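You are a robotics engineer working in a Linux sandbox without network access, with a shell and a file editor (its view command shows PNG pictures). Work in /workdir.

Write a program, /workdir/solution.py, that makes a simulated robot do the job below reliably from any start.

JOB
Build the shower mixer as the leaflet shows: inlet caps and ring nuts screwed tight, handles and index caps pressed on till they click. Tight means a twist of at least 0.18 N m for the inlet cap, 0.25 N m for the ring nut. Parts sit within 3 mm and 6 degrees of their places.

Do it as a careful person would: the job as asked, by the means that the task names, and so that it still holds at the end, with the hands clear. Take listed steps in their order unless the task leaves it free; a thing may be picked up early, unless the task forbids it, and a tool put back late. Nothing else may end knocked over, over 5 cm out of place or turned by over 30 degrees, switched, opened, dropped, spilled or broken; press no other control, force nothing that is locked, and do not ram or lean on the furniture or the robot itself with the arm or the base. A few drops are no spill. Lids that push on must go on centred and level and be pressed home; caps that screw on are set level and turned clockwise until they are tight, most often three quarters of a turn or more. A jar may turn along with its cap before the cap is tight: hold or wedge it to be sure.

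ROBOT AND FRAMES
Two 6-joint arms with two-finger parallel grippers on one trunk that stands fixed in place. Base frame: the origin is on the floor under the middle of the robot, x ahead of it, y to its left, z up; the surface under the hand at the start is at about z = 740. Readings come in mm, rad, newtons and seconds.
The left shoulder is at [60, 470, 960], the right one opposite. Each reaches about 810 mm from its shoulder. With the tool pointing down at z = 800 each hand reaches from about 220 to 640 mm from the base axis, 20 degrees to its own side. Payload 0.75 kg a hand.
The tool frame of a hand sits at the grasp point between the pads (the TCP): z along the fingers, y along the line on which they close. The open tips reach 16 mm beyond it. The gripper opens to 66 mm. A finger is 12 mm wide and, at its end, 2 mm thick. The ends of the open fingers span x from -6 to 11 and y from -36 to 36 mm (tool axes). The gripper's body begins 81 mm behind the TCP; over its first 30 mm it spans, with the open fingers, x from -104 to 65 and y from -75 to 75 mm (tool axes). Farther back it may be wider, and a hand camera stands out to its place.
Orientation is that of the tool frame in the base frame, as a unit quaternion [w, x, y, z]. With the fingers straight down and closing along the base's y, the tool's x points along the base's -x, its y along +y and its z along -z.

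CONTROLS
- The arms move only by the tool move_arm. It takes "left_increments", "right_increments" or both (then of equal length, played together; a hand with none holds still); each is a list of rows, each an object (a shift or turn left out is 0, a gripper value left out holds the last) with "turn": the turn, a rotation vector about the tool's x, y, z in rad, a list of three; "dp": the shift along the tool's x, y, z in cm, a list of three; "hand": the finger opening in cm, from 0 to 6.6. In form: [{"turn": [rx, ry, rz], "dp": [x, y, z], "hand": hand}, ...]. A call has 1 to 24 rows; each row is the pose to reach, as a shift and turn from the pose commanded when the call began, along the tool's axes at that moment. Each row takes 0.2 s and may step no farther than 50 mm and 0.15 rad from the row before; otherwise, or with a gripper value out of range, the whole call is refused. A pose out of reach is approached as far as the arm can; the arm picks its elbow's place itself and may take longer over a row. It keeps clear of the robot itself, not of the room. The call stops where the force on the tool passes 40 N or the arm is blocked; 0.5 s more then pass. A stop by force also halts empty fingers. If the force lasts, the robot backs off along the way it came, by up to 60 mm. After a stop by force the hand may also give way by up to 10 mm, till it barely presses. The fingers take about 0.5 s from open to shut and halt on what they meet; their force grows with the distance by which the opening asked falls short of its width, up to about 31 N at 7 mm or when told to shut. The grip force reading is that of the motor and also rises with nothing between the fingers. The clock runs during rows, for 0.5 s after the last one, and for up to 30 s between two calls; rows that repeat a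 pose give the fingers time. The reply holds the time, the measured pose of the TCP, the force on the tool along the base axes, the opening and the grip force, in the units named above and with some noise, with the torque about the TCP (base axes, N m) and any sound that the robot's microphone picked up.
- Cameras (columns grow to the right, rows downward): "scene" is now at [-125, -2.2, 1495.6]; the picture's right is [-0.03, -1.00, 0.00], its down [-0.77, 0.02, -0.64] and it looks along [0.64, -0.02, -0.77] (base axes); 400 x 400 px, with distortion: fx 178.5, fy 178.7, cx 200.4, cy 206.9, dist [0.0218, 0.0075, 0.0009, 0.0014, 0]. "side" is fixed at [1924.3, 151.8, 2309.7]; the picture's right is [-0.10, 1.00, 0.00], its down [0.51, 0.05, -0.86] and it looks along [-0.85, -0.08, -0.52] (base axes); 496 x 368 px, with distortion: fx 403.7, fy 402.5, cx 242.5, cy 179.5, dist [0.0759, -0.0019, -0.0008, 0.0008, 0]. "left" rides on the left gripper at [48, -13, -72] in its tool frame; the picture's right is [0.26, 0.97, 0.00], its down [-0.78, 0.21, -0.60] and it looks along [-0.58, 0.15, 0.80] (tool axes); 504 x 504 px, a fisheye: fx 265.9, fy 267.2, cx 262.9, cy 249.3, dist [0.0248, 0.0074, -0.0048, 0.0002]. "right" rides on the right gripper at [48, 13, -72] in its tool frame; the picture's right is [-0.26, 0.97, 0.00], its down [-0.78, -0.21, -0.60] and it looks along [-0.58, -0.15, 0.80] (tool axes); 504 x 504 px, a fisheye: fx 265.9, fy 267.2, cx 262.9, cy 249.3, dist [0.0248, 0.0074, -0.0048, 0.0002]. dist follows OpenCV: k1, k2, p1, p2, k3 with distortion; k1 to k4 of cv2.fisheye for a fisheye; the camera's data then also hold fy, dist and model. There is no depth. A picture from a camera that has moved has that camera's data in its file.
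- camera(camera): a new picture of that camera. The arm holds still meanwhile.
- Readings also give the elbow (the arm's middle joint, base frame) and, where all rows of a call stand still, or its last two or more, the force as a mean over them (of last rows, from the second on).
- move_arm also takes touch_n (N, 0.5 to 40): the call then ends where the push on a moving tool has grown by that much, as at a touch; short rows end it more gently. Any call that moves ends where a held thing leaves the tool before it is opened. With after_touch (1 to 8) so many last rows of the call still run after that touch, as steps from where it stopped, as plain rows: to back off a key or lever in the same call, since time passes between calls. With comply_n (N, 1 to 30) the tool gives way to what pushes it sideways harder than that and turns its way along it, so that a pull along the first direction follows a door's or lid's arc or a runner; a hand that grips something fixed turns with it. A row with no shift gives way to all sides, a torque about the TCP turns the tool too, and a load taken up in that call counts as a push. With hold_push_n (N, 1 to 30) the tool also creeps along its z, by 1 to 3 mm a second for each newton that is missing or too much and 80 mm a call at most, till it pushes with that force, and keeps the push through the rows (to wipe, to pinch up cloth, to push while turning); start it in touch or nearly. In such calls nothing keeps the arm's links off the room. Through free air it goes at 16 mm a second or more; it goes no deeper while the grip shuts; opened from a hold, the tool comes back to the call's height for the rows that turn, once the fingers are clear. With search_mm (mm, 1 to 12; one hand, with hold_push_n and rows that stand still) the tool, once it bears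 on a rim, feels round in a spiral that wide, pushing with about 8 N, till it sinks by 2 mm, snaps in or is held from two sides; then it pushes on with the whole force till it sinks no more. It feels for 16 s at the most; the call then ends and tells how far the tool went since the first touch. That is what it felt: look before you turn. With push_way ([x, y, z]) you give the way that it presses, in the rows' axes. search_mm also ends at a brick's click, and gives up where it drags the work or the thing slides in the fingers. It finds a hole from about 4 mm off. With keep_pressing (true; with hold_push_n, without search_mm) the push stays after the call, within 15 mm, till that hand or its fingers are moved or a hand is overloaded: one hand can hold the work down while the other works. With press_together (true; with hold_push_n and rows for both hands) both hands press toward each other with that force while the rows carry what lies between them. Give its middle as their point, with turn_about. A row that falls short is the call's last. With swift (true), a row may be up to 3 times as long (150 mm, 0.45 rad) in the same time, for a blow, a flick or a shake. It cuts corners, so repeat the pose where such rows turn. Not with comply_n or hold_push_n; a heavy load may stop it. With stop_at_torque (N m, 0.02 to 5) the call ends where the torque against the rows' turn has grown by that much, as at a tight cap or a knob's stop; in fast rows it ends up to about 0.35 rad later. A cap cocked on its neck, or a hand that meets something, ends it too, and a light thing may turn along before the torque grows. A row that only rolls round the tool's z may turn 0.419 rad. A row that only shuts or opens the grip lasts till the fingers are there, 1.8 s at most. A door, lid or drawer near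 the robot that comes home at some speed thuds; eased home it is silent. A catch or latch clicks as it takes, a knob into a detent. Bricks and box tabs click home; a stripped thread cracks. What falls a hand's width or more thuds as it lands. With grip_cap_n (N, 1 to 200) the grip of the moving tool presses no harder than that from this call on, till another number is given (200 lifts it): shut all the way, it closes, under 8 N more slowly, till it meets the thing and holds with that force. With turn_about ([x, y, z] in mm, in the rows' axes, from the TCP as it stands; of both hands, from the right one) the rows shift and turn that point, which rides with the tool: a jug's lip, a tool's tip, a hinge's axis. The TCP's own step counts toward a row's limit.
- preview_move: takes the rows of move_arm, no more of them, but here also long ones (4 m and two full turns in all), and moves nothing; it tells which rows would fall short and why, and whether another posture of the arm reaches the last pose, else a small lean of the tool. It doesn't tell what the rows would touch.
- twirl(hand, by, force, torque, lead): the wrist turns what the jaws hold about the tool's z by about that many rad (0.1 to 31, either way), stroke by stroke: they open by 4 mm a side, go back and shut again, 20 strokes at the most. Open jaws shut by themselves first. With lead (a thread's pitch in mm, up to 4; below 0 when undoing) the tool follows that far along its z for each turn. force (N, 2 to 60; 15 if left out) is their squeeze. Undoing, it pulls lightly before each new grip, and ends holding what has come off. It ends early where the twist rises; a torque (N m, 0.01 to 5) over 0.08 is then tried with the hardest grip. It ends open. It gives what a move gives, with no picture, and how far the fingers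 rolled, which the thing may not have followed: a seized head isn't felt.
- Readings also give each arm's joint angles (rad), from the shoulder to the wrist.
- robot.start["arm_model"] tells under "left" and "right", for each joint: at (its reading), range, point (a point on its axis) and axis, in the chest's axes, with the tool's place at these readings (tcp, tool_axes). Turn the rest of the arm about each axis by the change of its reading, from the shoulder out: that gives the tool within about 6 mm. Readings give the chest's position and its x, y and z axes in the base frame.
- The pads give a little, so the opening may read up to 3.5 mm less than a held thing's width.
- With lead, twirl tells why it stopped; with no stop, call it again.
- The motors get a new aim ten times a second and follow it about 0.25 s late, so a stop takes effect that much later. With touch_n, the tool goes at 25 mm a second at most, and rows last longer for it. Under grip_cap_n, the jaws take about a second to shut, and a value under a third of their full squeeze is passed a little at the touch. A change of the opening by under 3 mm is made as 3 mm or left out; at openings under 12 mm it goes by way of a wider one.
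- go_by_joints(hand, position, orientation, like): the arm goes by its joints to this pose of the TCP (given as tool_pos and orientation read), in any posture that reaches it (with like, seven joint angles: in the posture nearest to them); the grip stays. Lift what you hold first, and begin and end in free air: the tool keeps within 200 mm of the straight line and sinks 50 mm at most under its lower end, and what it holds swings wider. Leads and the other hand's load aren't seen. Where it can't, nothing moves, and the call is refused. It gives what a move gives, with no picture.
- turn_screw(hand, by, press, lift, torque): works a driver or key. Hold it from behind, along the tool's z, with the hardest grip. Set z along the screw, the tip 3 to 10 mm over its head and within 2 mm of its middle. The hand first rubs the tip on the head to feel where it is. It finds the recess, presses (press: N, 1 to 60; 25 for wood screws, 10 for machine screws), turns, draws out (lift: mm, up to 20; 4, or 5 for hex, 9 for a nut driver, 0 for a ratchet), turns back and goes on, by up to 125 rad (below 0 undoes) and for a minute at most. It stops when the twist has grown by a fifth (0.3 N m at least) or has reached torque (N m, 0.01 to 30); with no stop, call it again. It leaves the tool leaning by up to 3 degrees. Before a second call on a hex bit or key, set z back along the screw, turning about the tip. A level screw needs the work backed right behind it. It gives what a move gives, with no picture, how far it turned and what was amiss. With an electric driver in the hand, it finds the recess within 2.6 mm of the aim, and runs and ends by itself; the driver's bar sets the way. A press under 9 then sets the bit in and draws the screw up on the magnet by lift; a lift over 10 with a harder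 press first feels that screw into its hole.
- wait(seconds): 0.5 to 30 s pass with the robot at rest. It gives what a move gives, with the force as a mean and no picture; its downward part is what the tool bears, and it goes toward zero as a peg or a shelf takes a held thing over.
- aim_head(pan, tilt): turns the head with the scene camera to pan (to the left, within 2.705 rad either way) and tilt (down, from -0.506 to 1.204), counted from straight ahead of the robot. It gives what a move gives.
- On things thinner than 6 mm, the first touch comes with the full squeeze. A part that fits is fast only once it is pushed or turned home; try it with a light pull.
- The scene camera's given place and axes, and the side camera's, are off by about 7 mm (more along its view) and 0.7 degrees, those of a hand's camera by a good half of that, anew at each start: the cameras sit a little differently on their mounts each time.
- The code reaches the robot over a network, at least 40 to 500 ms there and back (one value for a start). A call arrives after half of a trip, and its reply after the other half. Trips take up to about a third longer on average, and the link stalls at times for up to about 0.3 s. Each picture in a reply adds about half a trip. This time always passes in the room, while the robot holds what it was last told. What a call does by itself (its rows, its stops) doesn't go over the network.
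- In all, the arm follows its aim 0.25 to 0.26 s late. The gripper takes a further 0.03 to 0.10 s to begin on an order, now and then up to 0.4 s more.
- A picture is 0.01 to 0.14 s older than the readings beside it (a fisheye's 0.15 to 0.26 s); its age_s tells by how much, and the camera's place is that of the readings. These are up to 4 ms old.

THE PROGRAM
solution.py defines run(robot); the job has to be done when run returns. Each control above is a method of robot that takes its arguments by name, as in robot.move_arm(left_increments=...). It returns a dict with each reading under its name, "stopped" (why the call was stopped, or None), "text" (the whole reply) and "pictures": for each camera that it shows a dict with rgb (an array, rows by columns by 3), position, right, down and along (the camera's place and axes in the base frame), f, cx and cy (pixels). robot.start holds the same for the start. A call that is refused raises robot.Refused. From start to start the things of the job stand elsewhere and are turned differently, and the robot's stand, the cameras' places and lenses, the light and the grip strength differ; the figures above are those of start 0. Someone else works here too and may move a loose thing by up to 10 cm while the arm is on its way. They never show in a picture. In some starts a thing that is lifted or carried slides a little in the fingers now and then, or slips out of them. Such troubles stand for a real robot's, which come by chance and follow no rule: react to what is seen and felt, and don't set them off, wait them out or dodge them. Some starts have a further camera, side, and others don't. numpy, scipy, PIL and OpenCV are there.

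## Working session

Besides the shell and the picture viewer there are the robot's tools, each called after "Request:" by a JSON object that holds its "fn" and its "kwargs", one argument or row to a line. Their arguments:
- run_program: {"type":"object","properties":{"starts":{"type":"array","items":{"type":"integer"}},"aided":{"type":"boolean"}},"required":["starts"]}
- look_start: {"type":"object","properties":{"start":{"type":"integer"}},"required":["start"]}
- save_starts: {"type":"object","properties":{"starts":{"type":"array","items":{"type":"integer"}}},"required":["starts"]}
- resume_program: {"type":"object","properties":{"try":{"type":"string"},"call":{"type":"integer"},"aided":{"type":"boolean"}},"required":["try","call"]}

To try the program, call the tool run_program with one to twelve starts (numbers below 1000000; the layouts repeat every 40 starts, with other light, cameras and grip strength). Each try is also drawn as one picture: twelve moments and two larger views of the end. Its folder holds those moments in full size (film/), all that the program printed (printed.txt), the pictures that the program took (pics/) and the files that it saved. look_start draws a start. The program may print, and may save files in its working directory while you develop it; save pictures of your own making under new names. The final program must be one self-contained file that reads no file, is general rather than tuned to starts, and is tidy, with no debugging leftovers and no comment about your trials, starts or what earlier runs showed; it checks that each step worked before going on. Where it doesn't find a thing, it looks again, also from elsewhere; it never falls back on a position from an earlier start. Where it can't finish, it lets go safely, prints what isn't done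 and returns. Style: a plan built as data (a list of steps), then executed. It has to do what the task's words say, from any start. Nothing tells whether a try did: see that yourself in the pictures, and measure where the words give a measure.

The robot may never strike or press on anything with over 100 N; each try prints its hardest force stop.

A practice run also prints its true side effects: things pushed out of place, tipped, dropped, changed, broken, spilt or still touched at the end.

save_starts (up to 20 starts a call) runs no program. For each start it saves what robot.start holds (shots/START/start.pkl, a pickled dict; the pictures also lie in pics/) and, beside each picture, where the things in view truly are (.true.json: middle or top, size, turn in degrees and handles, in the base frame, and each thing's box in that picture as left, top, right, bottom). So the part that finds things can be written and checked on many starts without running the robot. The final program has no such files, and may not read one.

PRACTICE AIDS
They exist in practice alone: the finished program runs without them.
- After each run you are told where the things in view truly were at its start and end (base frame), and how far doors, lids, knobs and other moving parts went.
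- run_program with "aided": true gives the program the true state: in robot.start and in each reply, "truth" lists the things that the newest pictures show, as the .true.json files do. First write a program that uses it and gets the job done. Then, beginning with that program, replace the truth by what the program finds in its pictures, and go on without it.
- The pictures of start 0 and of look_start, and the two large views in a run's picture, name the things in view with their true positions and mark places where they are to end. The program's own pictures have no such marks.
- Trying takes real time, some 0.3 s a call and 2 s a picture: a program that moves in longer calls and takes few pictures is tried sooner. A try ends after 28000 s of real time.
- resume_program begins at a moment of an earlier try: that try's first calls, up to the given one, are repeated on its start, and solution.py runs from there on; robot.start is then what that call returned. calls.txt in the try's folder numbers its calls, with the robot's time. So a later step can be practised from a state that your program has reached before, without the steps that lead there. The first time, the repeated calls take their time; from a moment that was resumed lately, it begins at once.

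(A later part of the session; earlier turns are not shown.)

```bash
cd /workdir; cat dev/ly2.txt | head -50; ps aux | grep -c t_ly2; wc -l src/*.py; cat dev/topple.py
```

```text
150
4
  136 src/a_math.py
  138 src/b_shape.py
  167 src/c_view.py
  157 src/d_models.py
  401 src/e_arm.py
  261 src/f_search.py
  693 src/g_job.py
 1953 total


def state_of(name): return [(t['centre'], 'tilt', t['tilt']) for t in REC[0].truth.get(name, [])]
def topple_test(self, step, attempt):
    rng = np.random.default_rng(int(abs(self.body['left'][0, 3]) * 1000))
    for name in TOPPLE:
        arm = self.take_turn(KINDS[name].side); self.fallen = None; TAG[0] = name
        try:
            self.fetch(arm, name, 0)
            held = self.load[1]; home = self.home
            for _ in range(200):
                spot = np.array([rng.uniform(300, 350), arm.way * rng.uniform(170, 330), TABLE + KINDS[name].radius + 6])
                h = rng.uniform(-3.14, 3.14); T = carrying(held, spot, h, np.cross(EZ, direction(h)) * -0.9)
                q = arm.joints_for(T); back = apply(T, (0, 0, -130))
                if q is not None and q[4] > 0.3 and abs(q[3]) < 1.5 and back[0] < 335 and abs(back[1]) > 190: break
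            self.travel(arm, T); self.let_go(arm); self.rise(arm)
            self.parts[arm.side] = [s for s in self.parts[arm.side] if s.name != name]
            self.fallen = name; self.look_out(arm, 360, 270, 0)
            log('RESULT toppled', name, state_of(name))
            self.parts[arm.side] = [s for s in self.parts[arm.side] if s.name != name or s.pose[0, 3] < 400]
            for attempt in (1, 2):
                try: self.fetch(arm, name, attempt); break
                except Trouble as t: log('TROUBLE', t, state_of(name)); self.recover()
            log('RESULT fetched', name, state_of(name), self.home)
            if self.load:
                held = self.load[1]; h = arm.bearing(home); R = held
                self.travel(arm, moved(self.home_grasp, EZ * 25)); arm.push(moved(self.home_grasp, EZ * 2), step=5); self.let_go(arm); self.rise(arm)
        except (Trouble, REC[0].Refused) as t:
            log('TROUBLE', t, state_of(name)); self.recover()
_close_on = Job.close_on
def close_on(self, arm, name, part, gaps=None):
    self.home = part[:3, 3]
    if self.fallen is None: self.home_grasp = arm.tool
    _close_on(self, arm, name, part, gaps)
Job.close_on = close_on
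TOPPLE = ['inlet cap', STRAINER, 'red cartridge', 'blue cartridge', 'chrome sleeve', 'red handle']
_PLAN = list(PLAN); PLAN.insert(1, Step(topple_test, 'inlet cap', None)); STOP_AFTER = 2
```

```bash
cd /workdir; cat src/g_job.py
```

```text
# ---------------------------------------------------------------- the job

WORK_SPOT = np.array([303.0, 8.0, TABLE])
SPARE_SPOTS = {"left": np.array([320.0, 240.0, TABLE]), "right": np.array([315.0, -215.0, TABLE])}
LOOKOUTS = [(540, 300, 0.1), (690, 290, 0.4), (600, 450, 0.2), (570, 120, 0.2), (360, 270, 0), (350, 50, 0)]
TRAVEL = TABLE + 125
Seat = namedtuple("Seat", "evidence height")


def carrying(held, foot, heading, lean=(0, 0, 0)):
    """The tool's pose that holds a part with its foot at a point, upright but for a lean."""
    R = rot(EZ * heading) @ DOWN
    R = rot(lean) @ turn_between(R @ held[:3, 2], EZ) @ R
    return pose(R, foot - R @ held[:3, 3])


def heading_for(arm, name, held, foot, yaw):
    """The tool's heading for standing a held part at a point. The plate has to lie along a yaw; with a
    round part the hand swings aside as far as it must for the wrist to stay well bent."""
    heading = arm.bearing(foot)
    if name == PLATE:
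        return heading + wrap(2 * (yaw - yaw_of(carrying(held, foot, heading) @ held))) / 2
    for swing in -arm.way * np.arange(0, 1.35, 0.1):
        q = arm.joints_for(carrying(held, foot, heading + swing))
        if q is not None and q[4] > 0.33 and abs(q[3]) < 1.4:
            break
    return heading + swing


def across(arm, name, part, lean):
    """The tool's pose for taking a part that lies on its side: the camera over the part's foot, and the
    hand leaning toward the part's top by as much of an angle as the arm allows."""
    kind = KINDS[name]
    tips = apply(part, (min(5, kind.radius - 3.5), 0, min(12, kind.height / 2)))
    for angle in np.arange(lean, -0.6, -0.1):
        for heading in math.atan2(part[1, 2], part[0, 2]) + np.array([0, 0.15, -0.15]):
            T = pose(rot(EZ * heading) @ DOWN @ rot(EY * angle), tips) @ pose(None, -TIPS)
            q = arm.joints_for(T)
            if q is not None and q[4] > 0.25 and arm.stretch(T) < 585:
                return T
    raise Trouble(f"the {name} lies out of reach")


class Job:
    """What is known of the mixer and its parts, and the skills that build it.

    Each arm keeps its own idea of where the body stands, as its own camera shows it."""

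    def __init__(self, robot):
        self.arms = {side: Arm(robot, side) for side in ("left", "right")}
        self.body = {}
        self.built = []
        self.parts = {side: [] for side in self.arms}
        self.surveyed = set()
        self.landmarks = []
        self.load = None
        self.delivered = False
        self.fallen = None

    @property
    def assembly(self):
        shape = BODY
        for step in self.built:
            shape = shape.joined(KINDS[step.part].shape, np.array([*step.at, JOINS[step.part].home]))
        return shape

    @property
    def top(self):
        return max([TOWER_TOP] + [JOINS[step.part].home + KINDS[step.part].height for step in self.built])

    # getting about

    def hanging(self, arm):
        """How far the fingertips, or what they hold, reach below the tool's point."""
        return 18.0 if self.load is None else max(18.0, -(arm.tool[:3, :3] @ self.load[1][:3, 3])[2] + 5)

    def rise(self, arm, height=TRAVEL, step=25.0):
        """Straight up till everything in the hand is above a height."""
        up = height + self.hanging(arm) - arm.tool[2, 3]
        if up > 4:
            arm.go(moved(arm.tool, EZ * min(up, 12)), moved(arm.tool, EZ * up), step=step)
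        arm.resync()

    def travel(self, arm, goal, hand=None):
        """Up, across and down to a pose; near goals are approached directly."""
        if norm((goal - arm.tool)[:2, 3]) < 25:
            return arm.go(goal, hand=hand)
        level = TRAVEL + self.hanging(arm)
        corners = [moved(T, EZ * (level - T[2, 3])) for T in (arm.tool, goal) if T[2, 3] < level]
        arm.go(*corners, goal, hand=hand, step=35)

    def park(self, arm):
        self.travel(arm, pose(DOWN, (300, arm.way * 340, 960)), OPEN)

    def take_turn(self, side):
        """The arm of this side, with the other one out of its way."""
        for arm in self.arms.values():
            arm.resync()
            if arm.side != side and norm(arm.tool[:3, 3] - (300, arm.way * 340, 960)) > 40:
                self.park(arm)
        return self.arms[side]

    # the body

    def find_body(self, arm):
        """Look for the bare body from one place after another."""
        for x, y, heading in ((380, 110, -0.6), (470, 130, -0.5), (400, 30, -0.9), (310, 90, -0.9), (430, 220, -0.2)):
            self.travel(arm, pose(rot(EZ * arm.way * heading) @ DOWN, (x, arm.way * y, 930)), OPEN)
            view = arm.look()
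            fit = search_body(view) if arm.white is not None or arm.find_fingers(view) else None
            if fit:
                return upright(view.pose @ fit.pose)
        raise Trouble("the mixer body is nowhere to be seen")

    def calibrate(self, arm, body):
        """Look at the bare body from several sides to learn how far the arm's readings are off."""
        arm.forget_body(body)
        good = 0
        for swing, back, lean in [(0, 130, 0), (1.1, 120, 0), (0.3, 100, 0.35), (-1.1, 120, 0.1), (-0.3, 90, 0)] * 3:
            p = np.r_[body[:2, 3], TABLE + 35]
            near = arm.stretch(arm.over(p, 0, back, math.inf)) < 590
            self.travel(arm, arm.over(p, swing * (1 if near else 0.6), back, 575, lean))
            view = arm.look()
            fit = search_body(view)
            if fit is None:
                body = self.find_body(arm)
                continue
            if arm.calibrate(view, fit) > 40:
                arm.forget_body(view.pose @ fit.pose)
            else:
                good += 1
            body = upright(view.pose @ fit.pose)
            if good == 5:
                log(arm.side, 'cal', fit.support, body[:3, 3], np.degrees(arm.state[:6]))  # DEV
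                self.body[arm.side] = body
                return body
        raise Trouble(f"the {arm.side} hand's pictures of the body do not agree")

    def drag_body(self, arm, body, x):
        """Pull the body toward the work spot by the wall of the tower at x; returns its new pose."""
        top = apply(body, (x, 0, TOWER_TOP))
        grasp, wall = arm.over(top, 0, 0, 570), 14.6 if x < 0 else 13.6
        wall = min((wall * way * grasp[:3, 1] for way in (-1, 1)),
                   key=lambda w: abs(np.cross(top + w - body[:3, 3], WORK_SPOT - body[:3, 3])[2]))
        inward = grasp[:3, 0] * [1, 1, 0] * 4.5 * math.hypot(*grasp[:2, 2])
        grasp = pose(grasp[:3, :3], top + wall - EZ * 9 - inward) @ pose(None, -TIPS)
        self.travel(arm, moved(grasp, EZ * 40), 22)
        view = arm.look()
        fit = follow_body(view, BODY, body)
        shift = apply(view.pose @ fit.pose, (x, 0, TOWER_TOP)) - top
        log('   drag shift', shift, fit.support)  # DEV
        if fit.support > 0.4 and norm(shift) < 15:
            grasp = moved(grasp, shift)
            arm.go(moved(grasp, EZ * 14))
            arm.settle(moved(grasp, EZ * 14), 1.2, 2, tries=8)
            arm.push(grasp, step=6)
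            log('   drag down', between(arm.tool, grasp)[:3], arm.force)  # DEV
            if between(arm.tool, grasp)[2] > -6:
                arm.shut()
                log('   drag gap', arm.gap)  # DEV
                way = (WORK_SPOT - body[:3, 3]) * [1, 1, 0]
                if arm.gap < 12:
                    arm.push(*(moved(grasp, way * [k, k * k, 0] + unit(way) * 24) for k in (0.5, 1)), step=12)
            arm.release(18)
            self.rise(arm, TABLE + 80, 8)
        self.travel(arm, arm.over(WORK_SPOT + EZ * 35, 0, 130, 575), OPEN)
        view = arm.look()
        fit = search_body(view)
        return upright(view.pose @ fit.pose) if fit else self.find_body(arm)

    def draw_near(self, step, attempt):
        """Bring the body to where both hands can work on it straight from above."""
        arm = self.take_turn("left")
        body = self.find_body(arm)
        if body[1, 3] < -10:
            arm = self.take_turn("right")
            body = self.find_body(arm)
        body = self.calibrate(arm, body)
        for _ in range(4):
            log('body at', body[:3, 3], truth_of('mixer body'))  # DEV
            if norm((WORK_SPOT - body[:3, 3])[:2]) < 24:
                break
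            x = min((-TOWER_X, TOWER_X), key=lambda x: norm(apply(body, (x, 0, 0)) - arm.shoulder))
            body = self.drag_body(arm, body, x)
        if norm((WORK_SPOT - body[:3, 3])[:2]) > 40:
            raise Trouble("the mixer body does not come within reach")
        for side in sorted(self.arms, key=lambda side: side != arm.side):
            other = self.take_turn(side)
            self.calibrate(other, body if other is arm else self.find_body(other))

    def track_body(self, arm, view):
        """Bring this arm's idea of the body's pose up to date; tells whether the picture shows it."""
        shape, body = self.assembly, self.body[arm.side]
        fit = follow_body(view, shape, body)
        log('      body fit', fit.support, fit.count, between(body, view.pose @ fit.pose)[[0, 1, 2, 5]] * [1, 1, 1, 57]); show('body', shape, fit)  # DEV
        if fit.support > 0.27:
            self.body[arm.side] = upright(view.pose @ fit.pose, (0, 0, 50))
        return fit.support > 0.27

    def regain_body(self, arm):
        """Look from farther off for a body that is no longer where it was."""
        body = self.body[arm.side]
        for swing in (0, 0.6, -0.6):
            self.travel(arm, arm.over(body[:3, 3] + EZ * 35, swing, 170, 575))
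            view = arm.look()
            fit = best_fit(refits(view, self.assembly, body, np.arange(-90, 91, 60.0), 0.6))
            if fit and fit.support > 0.33:
                self.body[arm.side] = upright(view.pose @ fit.pose)
                return
        raise Trouble("the mixer body is nowhere to be seen")

    # finding and taking parts

    def survey(self, arm):
        """Note the loose parts that the hand's camera shows."""
        view = arm.look()
        wanted = {step.part for step in PLAN[1:] if step not in self.built and KINDS[step.part].side == arm.side}
        seen = [s for s in spot_parts(view, sorted(wanted), self.fallen if self.fallen in wanted else None)
                if (np.abs(apply(inv(self.body[arm.side]), s.pose[:3, 3])[:2]) > (92, 70)).any()]
        log('      sees', *(f"{s.name} {s.score:.2f} {s.pose[:2, 3].round()}" for s in seen if s.score > 0.05))  # DEV
        self.parts[arm.side] = apart(seen + [s._replace(score=0.85 * s.score) for s in self.parts[arm.side]])
        self.landmarks += [s.pose[:3, 3] for s in seen if s.score > 0.2 and s.name != STRAINER]
        return view, seen

    def forget(self, arm, at, within):
        self.parts[arm.side] = [s for s in self.parts[arm.side] if norm(s.pose[:3, 3] - at) > within]

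    def plausible(self, sighting):
        """Parts stand among the others or on the way to the body; elsewhere the hand could meet furniture."""
        at = sighting.pose[:3, 3]
        on_the_way = at[0] > 240 and norm(at - WORK_SPOT) < 260
        return sighting.score > 0.02 and (on_the_way or any(norm(at - p) < 150 for p in self.landmarks))

    def look_out(self, arm, x, y, lean):
        self.travel(arm, arm.over(np.array([x, arm.way * y, TABLE]), 0, 170, 540, lean), OPEN)
        self.survey(arm)

    def examine(self, arm, sighting):
        """A close look at a sighted part: the picture and the part as it shows there, or None. Glare can
        hide a part, so one that was sighted plainly is looked for from other sides too."""
        name, at = sighting.name, sighting.pose[:3, 3]
        for swing in (0, 0.9, -0.9) if sighting.score > 0.15 else (0,):
            goal = arm.over(at + EZ * KINDS[name].height, swing, 80 if name == PLATE else 55, lean=0.15)
            if arm.joints_for(goal) is None:
                continue
            self.travel(arm, moved(goal, EZ * max(0, TRAY + 90 - goal[2, 3])), OPEN)
            self.forget(arm, at, 20)
            view, seen = self.survey(arm)
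            for s in seen:
                if s.name == name and norm(s.pose[:3, 3] - at) < 30 and s.score > 0.06:
                    return view, s
        self.parts[arm.side] = [s for s in self.parts[arm.side] if s.name != name or norm(s.pose[:3, 3] - at) > 30]
        return None

    def locate(self, arm, name):
        """Find a part of this kind and hover over it: the picture and the sighting."""
        if arm.side not in self.surveyed:
            self.surveyed.add(arm.side)
            for spot in LOOKOUTS[:2]:
                self.look_out(arm, *spot)
        for spot in LOOKOUTS + [None]:
            for _ in range(2):
                likely = [s for s in self.parts[arm.side] if s.name == name and self.plausible(s)]
                found = self.examine(arm, likely[0]) if likely else None
                if found:
                    return found
            if spot:
                self.look_out(arm, *spot)
        raise Trouble(f"no {name} is to be seen")

    def plan_grasp(self, arm, name, part, attempt, by_web):
        """The tool's pose and opening for taking a part: clear of its neighbours, leaning where the reach asks."""
        kind = KINDS[name]
        point = apply(part, (0, 0, kind.hold + 1.5 * by_web))
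        if name == PLATE:
            swing = wrap(2 * (yaw_of(part) + by_web * math.pi / 2 - arm.bearing(point))) / 2
            lean = -math.asin(part[:3, 2] @ direction(arm.bearing(point) + swing)) / 2
            R = arm.over(point, swing, 0, 575 if by_web else math.inf, lean)[:3, :3]
            R = turn_between(direction(yaw_of(part)), part[:3, 0]) @ R
            return pose(R, point) @ pose(None, -TIPS), 53 if by_web else OPEN
        gap = min(OPEN, max(kind.width + 15, 2 * kind.radius + 8))
        others = [s for s in self.parts[arm.side] if norm(s.pose[:3, 3] - part[:3, 3]) > 15 and s.score > 0.02]
        reach = REACH if arm.stretch(arm.over(point, 0, 0, math.inf, 0.4)) < REACH else 575
        options = []
        for swing in np.arange(-1.2, 1.3, 0.2):
            T = arm.over(point, swing, 0, reach, 0.12 if arm.side == "left" else 0.28) @ pose(None, -TIPS)
            T = moved(T, EZ * 4.7 * abs(T[2, 0]))
            if arm.joints_for(T) is not None:
                crowding = max(0, 7 - finger_clearance(T, gap, others))
                options.append((crowding + abs(swing - (0, 0.8, -0.8)[attempt % 3]) + 10 * (1 + T[2, 2]), T))
        if not options:
            raise Trouble(f"the {name} is out of reach")
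        return min(options, key=lambda pair: pair[0])[1], gap

    def grasp(self, arm, name, view, part, attempt=0, by_web=False):
        """Take the part that this picture shows near a pose, lift it and check that it is held."""
        kind = KINDS[name]
        prior = loose([4, 4, 2.5], [0.003, 0.003, 0.04 if name == PLATE else 0.001])
        fit = view.fit(kind.shape, inv(view.pose) @ part, prior, (2, 1.5, 1, 1))
        part = levelled(view.pose @ fit.pose)
< truncated lines 303-391 >
...(kind.radius + 15)
        log('   lying', votes, part[:3, 3], part[:3, 2] * 10)  # DEV
        self.travel(arm, moved(across(arm, name, part, lean), EZ * 70))
        sighting = match_lying(arm.look(), name, part)
        log('   lying', sighting.score, (sighting.pose - part)[:3, 3]); show(name, kind.shape, Fit(inv(arm.tool @ arm.mount) @ sighting.pose, 0, 0, 0))  # DEV
        self.forget(arm, part[:3, 3], kind.height + 10)
        if min(votes.max(), sighting.score) < 0:
            raise Trouble(f"the {name} does not lie where it seemed to")
        grasp = across(arm, name, sighting.pose, lean)
        arm.go(moved(grasp, above), step=15, hand=2 * kind.radius + 16)
        self.straddle(arm, name, grasp, above)
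        self.close_on(arm, name, sighting.pose, 2 * kind.radius + np.array([-4, 2]))
        self.rise(arm, step=20)

    def fetch(self, arm, name, attempt):
        """Take a part from wherever it is. One that has fallen over is first stood up. The plate is too far
        off to be held across its width at once: it is first brought near by the web between its holes."""
        if attempt:
            self.fallen = name
        for _ in range(3):
            view, sighting = self.locate(arm, name)
            away = norm(sighting.pose[:3, 3] - SPARE_SPOTS[arm.side]) > 60
            if name != PLATE and sighting.pose[2, 2] < 0.5:
                self.take_lying(arm, name, sighting.pose, 0.25 if away else 0.55)
            elif name == PLATE and (away or sighting.pose[2, 2] < 0.998):
                self.grasp(arm, name, view, sighting.pose, by_web=True)
            else:
                self.grasp(arm, name, view, sighting.pose, attempt)
                return
            self.set_down(arm)
        raise Trouble(f"the {name} does not stay as it is set down")

    # putting parts on

    def lower(self, arm, at, origin, z, goal):
        """Let the held part down in stages, through the poses at(z), till it is at the goal or stays
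        behind; heights count from origin. Returns the height that it got to."""
        while True:
            z = max(z - 6, goal - 6)
            arm.push(at(z), turn=0.05)
            reached = (arm.tool @ self.load[1])[2, 3] - origin[2]
            log('      lower', z, (arm.tool @ self.load[1])[:3, 3] - origin, arm.force)  # DEV
            if reached < goal + 1 or reached > z + 6 or z <= goal - 6:
                return reached

    def aim_at(self, arm, step, z):
        """The point at a height over a step's place, and the heading of the tool that brings the part there."""
        body = self.body[arm.side]
        seat = apply(body, (*step.at, JOINS[step.part].rest))
        return apply(body, (*step.at, z)), heading_for(arm, step.part, self.load[1], seat, yaw_of(body))

    def line_up(self, arm, step):
        """Bring the held part over its place. It is looked at against the bare table on the way, and
        then together with the body from two heights."""
        rim = JOINS[step.part].rim
        for aside in ((70, 125), (20, 160)):
            porch = self.body[arm.side][:3, 3] + (aside[0], arm.way * aside[1], TRAVEL - TABLE)
            self.travel(arm, carrying(self.load[1], porch, self.aim_at(arm, step, rim)[1]))
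            if self.check_hold(arm)[1]:
                break
        else:
            raise Trouble(f"the {step.part} does not sit in the fingers as it should")
        self.delivered = True
        for z in (max(rim + 16, self.top + 8), rim + 8):
            for _ in range(3):
                self.travel(arm, carrying(self.load[1], *self.aim_at(arm, step, z)))
                before = self.body[arm.side]
                if not self.track_body(arm, self.check_hold(arm, 0.15)[0]):
                    self.regain_body(arm)
                elif norm(apply(before, (*step.at, 0)) - apply(self.body[arm.side], (*step.at, 0))) < 8:
                    break
            else:
                raise Trouble("the mixer body does not show clearly")

    def mate(self, arm, step, attempt):
        """Set the part on tilted, slide it till its low edge catches, right it and let it down; tells
        whether it went on. One that is down already is only half righted, or it would tip the other way.
        A shallow socket would climb off under a push from the side, and is left to right itself."""
        join, held = JOINS[step.part], self.load[1]
        rim, heading = self.aim_at(arm, step, join.rim)
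        low = -direction(heading)
        if step.part == PLATE:
            low = np.cross(EZ, low)
            low *= np.sign(low @ (arm.shoulder - rim))
        axis = np.cross(EZ, low)
        aim, slide = rim + axis * (0, 0, 1, -1, 0)[attempt], join.slide * (1 + 0.15 * attempt)
        way, rest = np.sign(slide), join.rest - join.rim
        shallow = rest > -3.5

        def at(z, along=0.0, tilt=0.0):
            return carrying(held, aim + EZ * z + low * along, heading, axis * tilt)

        def foot():
            return (arm.tool @ held)[:3, 3] - aim

        start = at(join.radius * join.tilt + 2.5, -slide, join.tilt)
        arm.go(moved(start, EZ * 5), step=3)
        arm.go(start, step=2.5)
        arm.settle(start, 0.9, 1.5, 0.02, 0.008 if step.part == PLATE else 0.08, held[:3, 3])
        arm.push(at(-2.5, -slide, join.tilt), at(-6, slide / 2 if shallow else slide, join.tilt), step=1.3)
        log('   mate', (arm.tool @ held)[:3, 3] - rim, arm.force, 'q34', arm.q[3:5] * 100, 'swing', wrap(heading - arm.bearing(rim)))  # DEV
        caught, depth = way * foot() @ low, foot()[2]
        if not shallow:
            righted = at(-8, way * min(1, caught - 0.5), join.tilt / 2) if depth < rest + 1.5 else at(-8, way)
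            arm.push(righted, step=1.5, turn=0.025)
            depth = self.lower(arm, at, rim, -8, rest) if rest + 1 < foot()[2] < -1 else foot()[2]
        log('   mate', (arm.tool @ held)[:3, 3] - rim, arm.force)  # DEV
        if depth < (-0.5 if shallow else max(rest + 1.5, rest / 2)):
            return True
        peek(arm, step)  # DEV
        arm.push(at(10), step=4)
        return False

    def view_seat(self, arm, step, swing):
        """Look at a step's place from one side, and fit its part there at any height."""
        kind, join = KINDS[step.part], JOINS[step.part]
        for _ in range(2):
            point = apply(self.body[arm.side], (*step.at, max(self.top, join.rim + kind.height) + 10))
            self.travel(arm, arm.over(point, swing, 16, 570 if swing else REACH, 0.15), OPEN)
            view = arm.look()
            view.in_front = [(kind.shape, inv(view.pose) @ self.body[arm.side] @ flat_pose(*step.at, join.rest))]
            if self.track_body(arm, view):
                break
            self.regain_body(arm)
        body = inv(view.pose) @ self.body[arm.side]
        view.in_front = [(self.assembly, body)] if step.part != PLATE else []
        prior = loose([0.5, 0.5, 3], [0.01, 0.01, 0.003])
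        fits = [view.fit(kind.shape, body @ flat_pose(*step.at, z), prior, (3, 2, 1.2, 1))
                for z in np.arange(join.home, join.rim + 3, 3)]
        fit = max(fits, key=lambda f: f.support * math.sqrt(f.count))
        at = (inv(body) @ fit.pose)[:3, 3]
        evidence = fit.support + 0.3 * colour_gain(view, self.body[arm.side], self.assembly, step.part, at)
        log('   height', at[2], evidence, fit.count, [round(f.support, 2) for f in fits], relation(step)); show(step.part, kind.shape, fit)  # DEV
        return Seat(evidence, at[2])

    def inspect(self, arm, step, most):
        """How a step's part sits on its place, or None if it is not there. Unless it plainly sits no
        higher than this, it is looked at from other sides too."""
        seats = []
        for swing in (0, 0.8, -0.8):
            seats.append(self.view_seat(arm, step, swing))
            if seats[-1].evidence > 0.45 and seats[-1].height <= most:
                return seats[-1]
        best = max(seats, key=lambda seat: seat.evidence)
        return best if best.evidence > 0.4 else None

    def confirm(self, arm, step, most):
        seat = self.inspect(arm, step, most)
        if seat is None:
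            raise Trouble(f"the {step.part} does not sit on its place")
        if seat.height > most:
            raise Trouble(f"the {step.part} sits too high")

    def pinch(self, arm, step, height, side):
        """Shut the fingers, from one of several sides, on a part that sits high or askew on its place.
        If they find nothing there, the part has to be looked for elsewhere."""
        kind = KINDS[step.part]
        part = self.body[arm.side] @ flat_pose(*step.at, height)
        grasp, gap = self.plan_grasp(arm, step.part, part, side, False)
        above = EZ * (kind.height - kind.hold + 16)
        self.travel(arm, moved(grasp, above), gap + 12)
        self.straddle(arm, step.part, grasp, above)
        self.delivered = False
        self.close_on(arm, step.part, part)
        self.delivered = True

    def put_on(self, step, attempt):
        """Fetch a part and put it on its place, unless it is there already; returns its arm. One that sits
        badly is taken off again, but a thread may have caught, so such a part is first pinched straight."""
        arm, join = self.take_turn(KINDS[step.part].side), JOINS[step.part]
        if self.delivered:
            seat = self.inspect(arm, step, join.rest + 4)
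            if join.twist:
                for side in (1, 2):
                    self.pinch(arm, step, join.rest + 1, side)
                    self.let_go(arm)
                seat = self.inspect(arm, step, join.rest + 4)
            if seat and seat.height <= join.rest + 4:
                return arm
            self.pinch(arm, step, seat.height if seat else join.rest + 1, attempt - 1)
            self.lift(arm)
        else:
            self.fetch(arm, step.part, attempt)
        arm.clicked = False
        for again in range(5):
            self.line_up(arm, step)
            if self.mate(arm, step, again):
                self.let_go(arm)
                self.confirm(arm, step, join.rest + 4)
                return arm
        raise Trouble(f"the {step.part} does not go on")

    def screw_on(self, step, attempt):
        """Put a part on its thread and turn it clockwise, stroke by stroke, till it stops. It is then
        pulled tight in further grips, in each of which the fingers slip round it."""
        arm, kind, join = self.put_on(step, attempt), KINDS[step.part], JOINS[step.part]
        wrench = Wrench(arm, step.part, apply(self.body[arm.side], (*step.at, join.home + 4.5)))
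        wrench.come_down()
        twists, free = [], True
        for _ in range(16):
            if free:
                free = wrench.stroke()
                continue
            twists.append(wrench.strain())
            peek(arm, step)  # DEV
            if twists[-1] < 0.17:
                twists, free = [], True
            elif len(twists) > (1 if max(twists) > join.twist + 0.1 else 3):
                break
        log('   twists', *twists)  # DEV
        self.rise(arm, TABLE + max(join.home + kind.height, self.top) + 10, 8)
        if max(twists, default=0) < join.twist + 0.03:
            raise Trouble(f"the {step.part} does not get tight")
        self.confirm(arm, step, join.home + 2.5)

    def press_on(self, step, attempt):
        """Put a part on and press it firmly with the shut fingertips till it has clicked."""
        arm, kind, join = self.put_on(step, attempt), KINDS[step.part], JOINS[step.part]
        touch = arm.over(apply(self.body[arm.side], (*step.at, join.rest + kind.height))) @ pose(None, -TIPS)
        arm.go(moved(touch, EZ * 12), hand=0)
        arm.go(moved(touch, EZ * 4), step=4)
        arm.settle(moved(touch, EZ * 4), 1.2, 2)
        drift = np.zeros(3)
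        for depth in range(8, 50, 4):
            path = arm.route([moved(touch, drift - EZ * depth)], 8, 0.1)
            pressed = path is not None and arm.follow(path[:1] + path[-1:])
            drift += 0.6 * between(arm.tool, touch)[:3] * [1, 1, 0]
            log('      press', depth, between(touch, arm.tool)[:3], arm.force, arm.clicked)  # DEV
            if not pressed or arm.force[2] > (24 if arm.clicked else 34):
                break
        arm.push(moved(touch, EZ * 15), step=8)
        arm.resync()
        if not arm.clicked:
            raise Trouble(f"the {step.part} does not click")
        self.confirm(arm, step, join.home + 2.5)

    def recover(self):
        """Free the hands after a mishap: stand down what is held, open and rise."""
        for arm in self.arms.values():
            if self.load and KINDS[self.load[0]].side == arm.side:
                with suppress(Trouble):
                    if arm.gap > 5:
                        self.rise(arm)
                        self.set_down(arm)
                self.load = None
            if arm.tool[2, 3] < TRAVEL:
                arm.release(arm.gap + 14)
            self.rise(arm, step=12)


# ---------------------------------------------------------------- the plan

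Step = namedtuple("Step", "skill part at")
NECKS, HOT, COLD = [(0, -NECK_Y), (0, NECK_Y)], (-TOWER_X, 0), (TOWER_X, 0)
PLAN = [
    Step(Job.draw_near, "mixer body", None),
    *(Step(Job.put_on, STRAINER, at) for at in NECKS),
    *(Step(Job.screw_on, "inlet cap", at) for at in NECKS),
    Step(Job.put_on, "red cartridge", HOT),
    Step(Job.put_on, "blue cartridge", COLD),
    *(Step(Job.screw_on, "ring nut", at) for at in (HOT, COLD)),
    *(Step(Job.put_on, "chrome sleeve", at) for at in (HOT, COLD)),
    Step(Job.put_on, PLATE, (0, 0)),
    Step(Job.press_on, "red handle", HOT),
    Step(Job.press_on, "blue handle", COLD),
    Step(Job.press_on, "red index cap", HOT),
    Step(Job.press_on, "blue index cap", COLD),
]


def carry_out(job, step, mishaps):
    """Try a step a few times; tells whether it got done."""
    job.delivered = False
    for attempt in range(6):
        try:
            step.skill(job, step, attempt)
            return True
        except mishaps as trouble:
            print(f"{step.part}: {trouble}")
            log('TROUBLE', trouble, relation(step))  # DEV
        try:
            job.recover()
        except mishaps as trouble:
            print(f"while freeing the hands: {trouble}")
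            log('TROUBLE in recover', trouble)  # DEV
    return False


def run(robot):
    job, mishaps = Job(robot), (Trouble, robot.Refused)
    left = list(PLAN)
    job, left = dev_begin(job, left)  # DEV
    while left and carry_out(job, left[0], mishaps):
        step = left.pop(0)
        if step.at:
            job.built.append(step)
        dev_step(job, step, left)  # DEV
    for arm in job.arms.values():
        try:
            job.park(arm)
        except mishaps as trouble:
            print(f"while clearing the hands: {trouble}")
    print("Not done: " + ", ".join(step.part for step in left) if left else "The mixer is built.")
```

```bash
cd /workdir; sed -n 296,396p src/g_job.py; cat dev/build.sh dev/final.sh; ps aux | grep t_ly2 | head
```

```text
    def grasp(self, arm, name, view, part, attempt=0, by_web=False):
        """Take the part that this picture shows near a pose, lift it and check that it is held."""
        kind = KINDS[name]
        prior = loose([4, 4, 2.5], [0.003, 0.003, 0.04 if name == PLATE else 0.001])
        fit = view.fit(kind.shape, inv(view.pose) @ part, prior, (2, 1.5, 1, 1))
        part = levelled(view.pose @ fit.pose)
        log('   part fit', fit.support, part[:3, 3]); show(name, kind.shape, fit)  # DEV
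        grasp, gap = self.plan_grasp(arm, name, part, attempt, by_web)
        above = EZ * (kind.height - kind.hold + 12)
        arm.go(moved(grasp, above + EZ * 12), moved(grasp, above), step=15, hand=gap)
        view = arm.look()
        prior = np.linalg.inv(np.linalg.inv(fit.info + prior) + np.linalg.inv(loose([1.5, 1.5, 0.5], 0.003)))
        fit = view.fit(kind.shape, inv(view.pose) @ part, prior, (5, 3, 2, 1.5, 1, 1))
        log('   part fit', fit.support, (view.pose @ fit.pose - part)[:3, 3], 'lean', math.acos(-grasp[2, 2]), 'swing', wrap(yaw_of(grasp) - math.pi - arm.bearing(grasp[:3, 3]))); show(name, kind.shape, fit)  # DEV
        if fit.support < 0.3:
            raise Trouble(f"the {name} is no longer where it was")
        now = levelled(view.pose @ fit.pose)
        self.straddle(arm, name, now @ inv(part) @ grasp, above)
        self.close_on(arm, name, now, (36, 48) if by_web else None)
        self.lift(arm)

    def straddle(self, arm, name, grasp, above):
        """Come down from above a grasp pose till the open fingers stand beside the part."""
        spin = 0.02 if name == PLATE else 0.08
        arm.settle(moved(grasp, above), 1.5 if name == PLATE else 2.5, 4, 0.03, spin, tries=6)
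        arm.push(moved(grasp, EZ * 1.5), step=6)
        log('   straddle', between(arm.tool, grasp)[:3], arm.force)  # DEV
        if between(arm.tool, grasp)[2] < -6:
            raise Trouble(f"the fingers do not get down beside the {name}")
        arm.settle(grasp, 1.2, 1.0, 0.025, spin, tries=10)

    def close_on(self, arm, name, part, gaps=None):
        least, most = gaps or KINDS[name].width + np.array([-3.5, 2])
        held = inv(arm.tool) @ part
        held[1, 3] = 0
        arm.shut()
        self.forget(arm, part[:3, 3], 20)
        log('   gap', arm.gap)  # DEV
        if not least < arm.gap < most:
            raise Trouble(f"the fingers did not close on the {name}")
        self.load = name, held, arm.gap

    def lift(self, arm):
        self.rise(arm, step=20)
        self.check_hold(arm)

    def check_hold(self, arm, margin=0.0):
        """A picture of the part in the hand, and whether it plainly shows how the part sits there now.
        The part counts as having slid only if that explains the picture better by a margin."""
        name, held, gap = self.load
        if arm.gap < gap - 8:
            self.load = None
            raise Trouble(f"the {name} has slipped out of the fingers")
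        view, shape = arm.look(), KINDS[name].shape
        known = view.fit(shape, inv(arm.mount) @ held, loose(0.1, 0.002), (1,))
        fit = fit_held(view, arm.mount, name, held)
        log('      held fit', fit.support, known.support, twist(inv(held) @ arm.mount @ fit.pose) * [1, 1, 1, 57, 57, 57], arm.gap)  # DEV
        if fit.support > max(0.33, known.support + margin):
            self.load = name, arm.mount @ fit.pose, gap
        view.in_front = [(shape, inv(arm.mount) @ self.load[1])]
        show(name, shape, fit._replace(pose=view.in_front[0][1]))  # DEV
        return view, fit.support > 0.33

    def set_down(self, arm):
        """Stand the part in the hand on a free spot of the table and let go of it. One that is held
        crosswise is raised as far as the hand can lean, and drops onto its foot from there."""
        name, held, _ = self.load
        tilt = max(0.0, math.acos(-held[2, 2]) - 0.85)
        spot = SPARE_SPOTS[arm.side] + EZ * KINDS[name].radius * math.sin(tilt)
        heading = arm.bearing(spot) + arm.way if tilt else heading_for(arm, name, held, spot, math.pi / 2)

        def at(z):
            return carrying(held, spot + EZ * z, heading, np.cross(EZ, direction(heading)) * tilt)

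        self.travel(arm, at(15))
        self.lower(arm, at, spot, 5, -1)
        self.parts[arm.side].insert(0, Sighting(1.0, name, upright(arm.tool @ held)))
        self.delivered = False
        self.let_go(arm)

    def let_go(self, arm):
        name, held, gap = self.load
        self.load = None
        arm.release(gap + 14)
        self.rise(arm, (arm.tool @ held)[2, 3] + KINDS[name].height + 8, 8)

    def take_lying(self, arm, name, part, lean):
        """Take a part that lies on its side. It is first looked at from both ends, to tell its foot."""
        kind = KINDS[name]
        ways, votes = [part, part @ pose(rot(EX * math.pi), EZ * kind.height)], np.zeros(2)
        for T in ways[::-1]:
            self.travel(arm, moved(across(arm, name, moved(T, -40 * T[:3, 2]), 0), EZ * 70), OPEN)
            view = arm.look()
            votes += [match_lying(view, name, way).score for way in ways]
        part, above = ways[votes.argmax()], EZ * (kind.radius + 15)
        log('   lying', votes, part[:3, 3], part[:3, 2] * 10)  # DEV
        self.travel(arm, moved(across(arm, name, part, lean), EZ * 70))
        sighting = match_lying(arm.look(), name, part)
        log('   lying', sighting.score, (sighting.pose - part)[:3, 3]); show(name, kind.shape, Fit(inv(arm.tool @ arm.mount) @ sighting.pose, 0, 0, 0))  # DEV
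        self.forget(arm, part[:3, 3], kind.height + 10)
#!/bin/bash
cd /workdir; cat src/[a-z]_*.py dev/harness.py "$@" > solution.py; python3 -m py_compile solution.py; rm -rf __pycache__
#!/bin/bash
cd /workdir; cat src/[a-z]_*.py | grep -v '# DEV$' | sed 's/; show(.*$//' > solution.py; python3 -m py_compile solution.py; rm -rf __pycache__
agent    11013  0.0  0.0   4320  2668 ?        S    10:25   0:00 grep t_ly2
```

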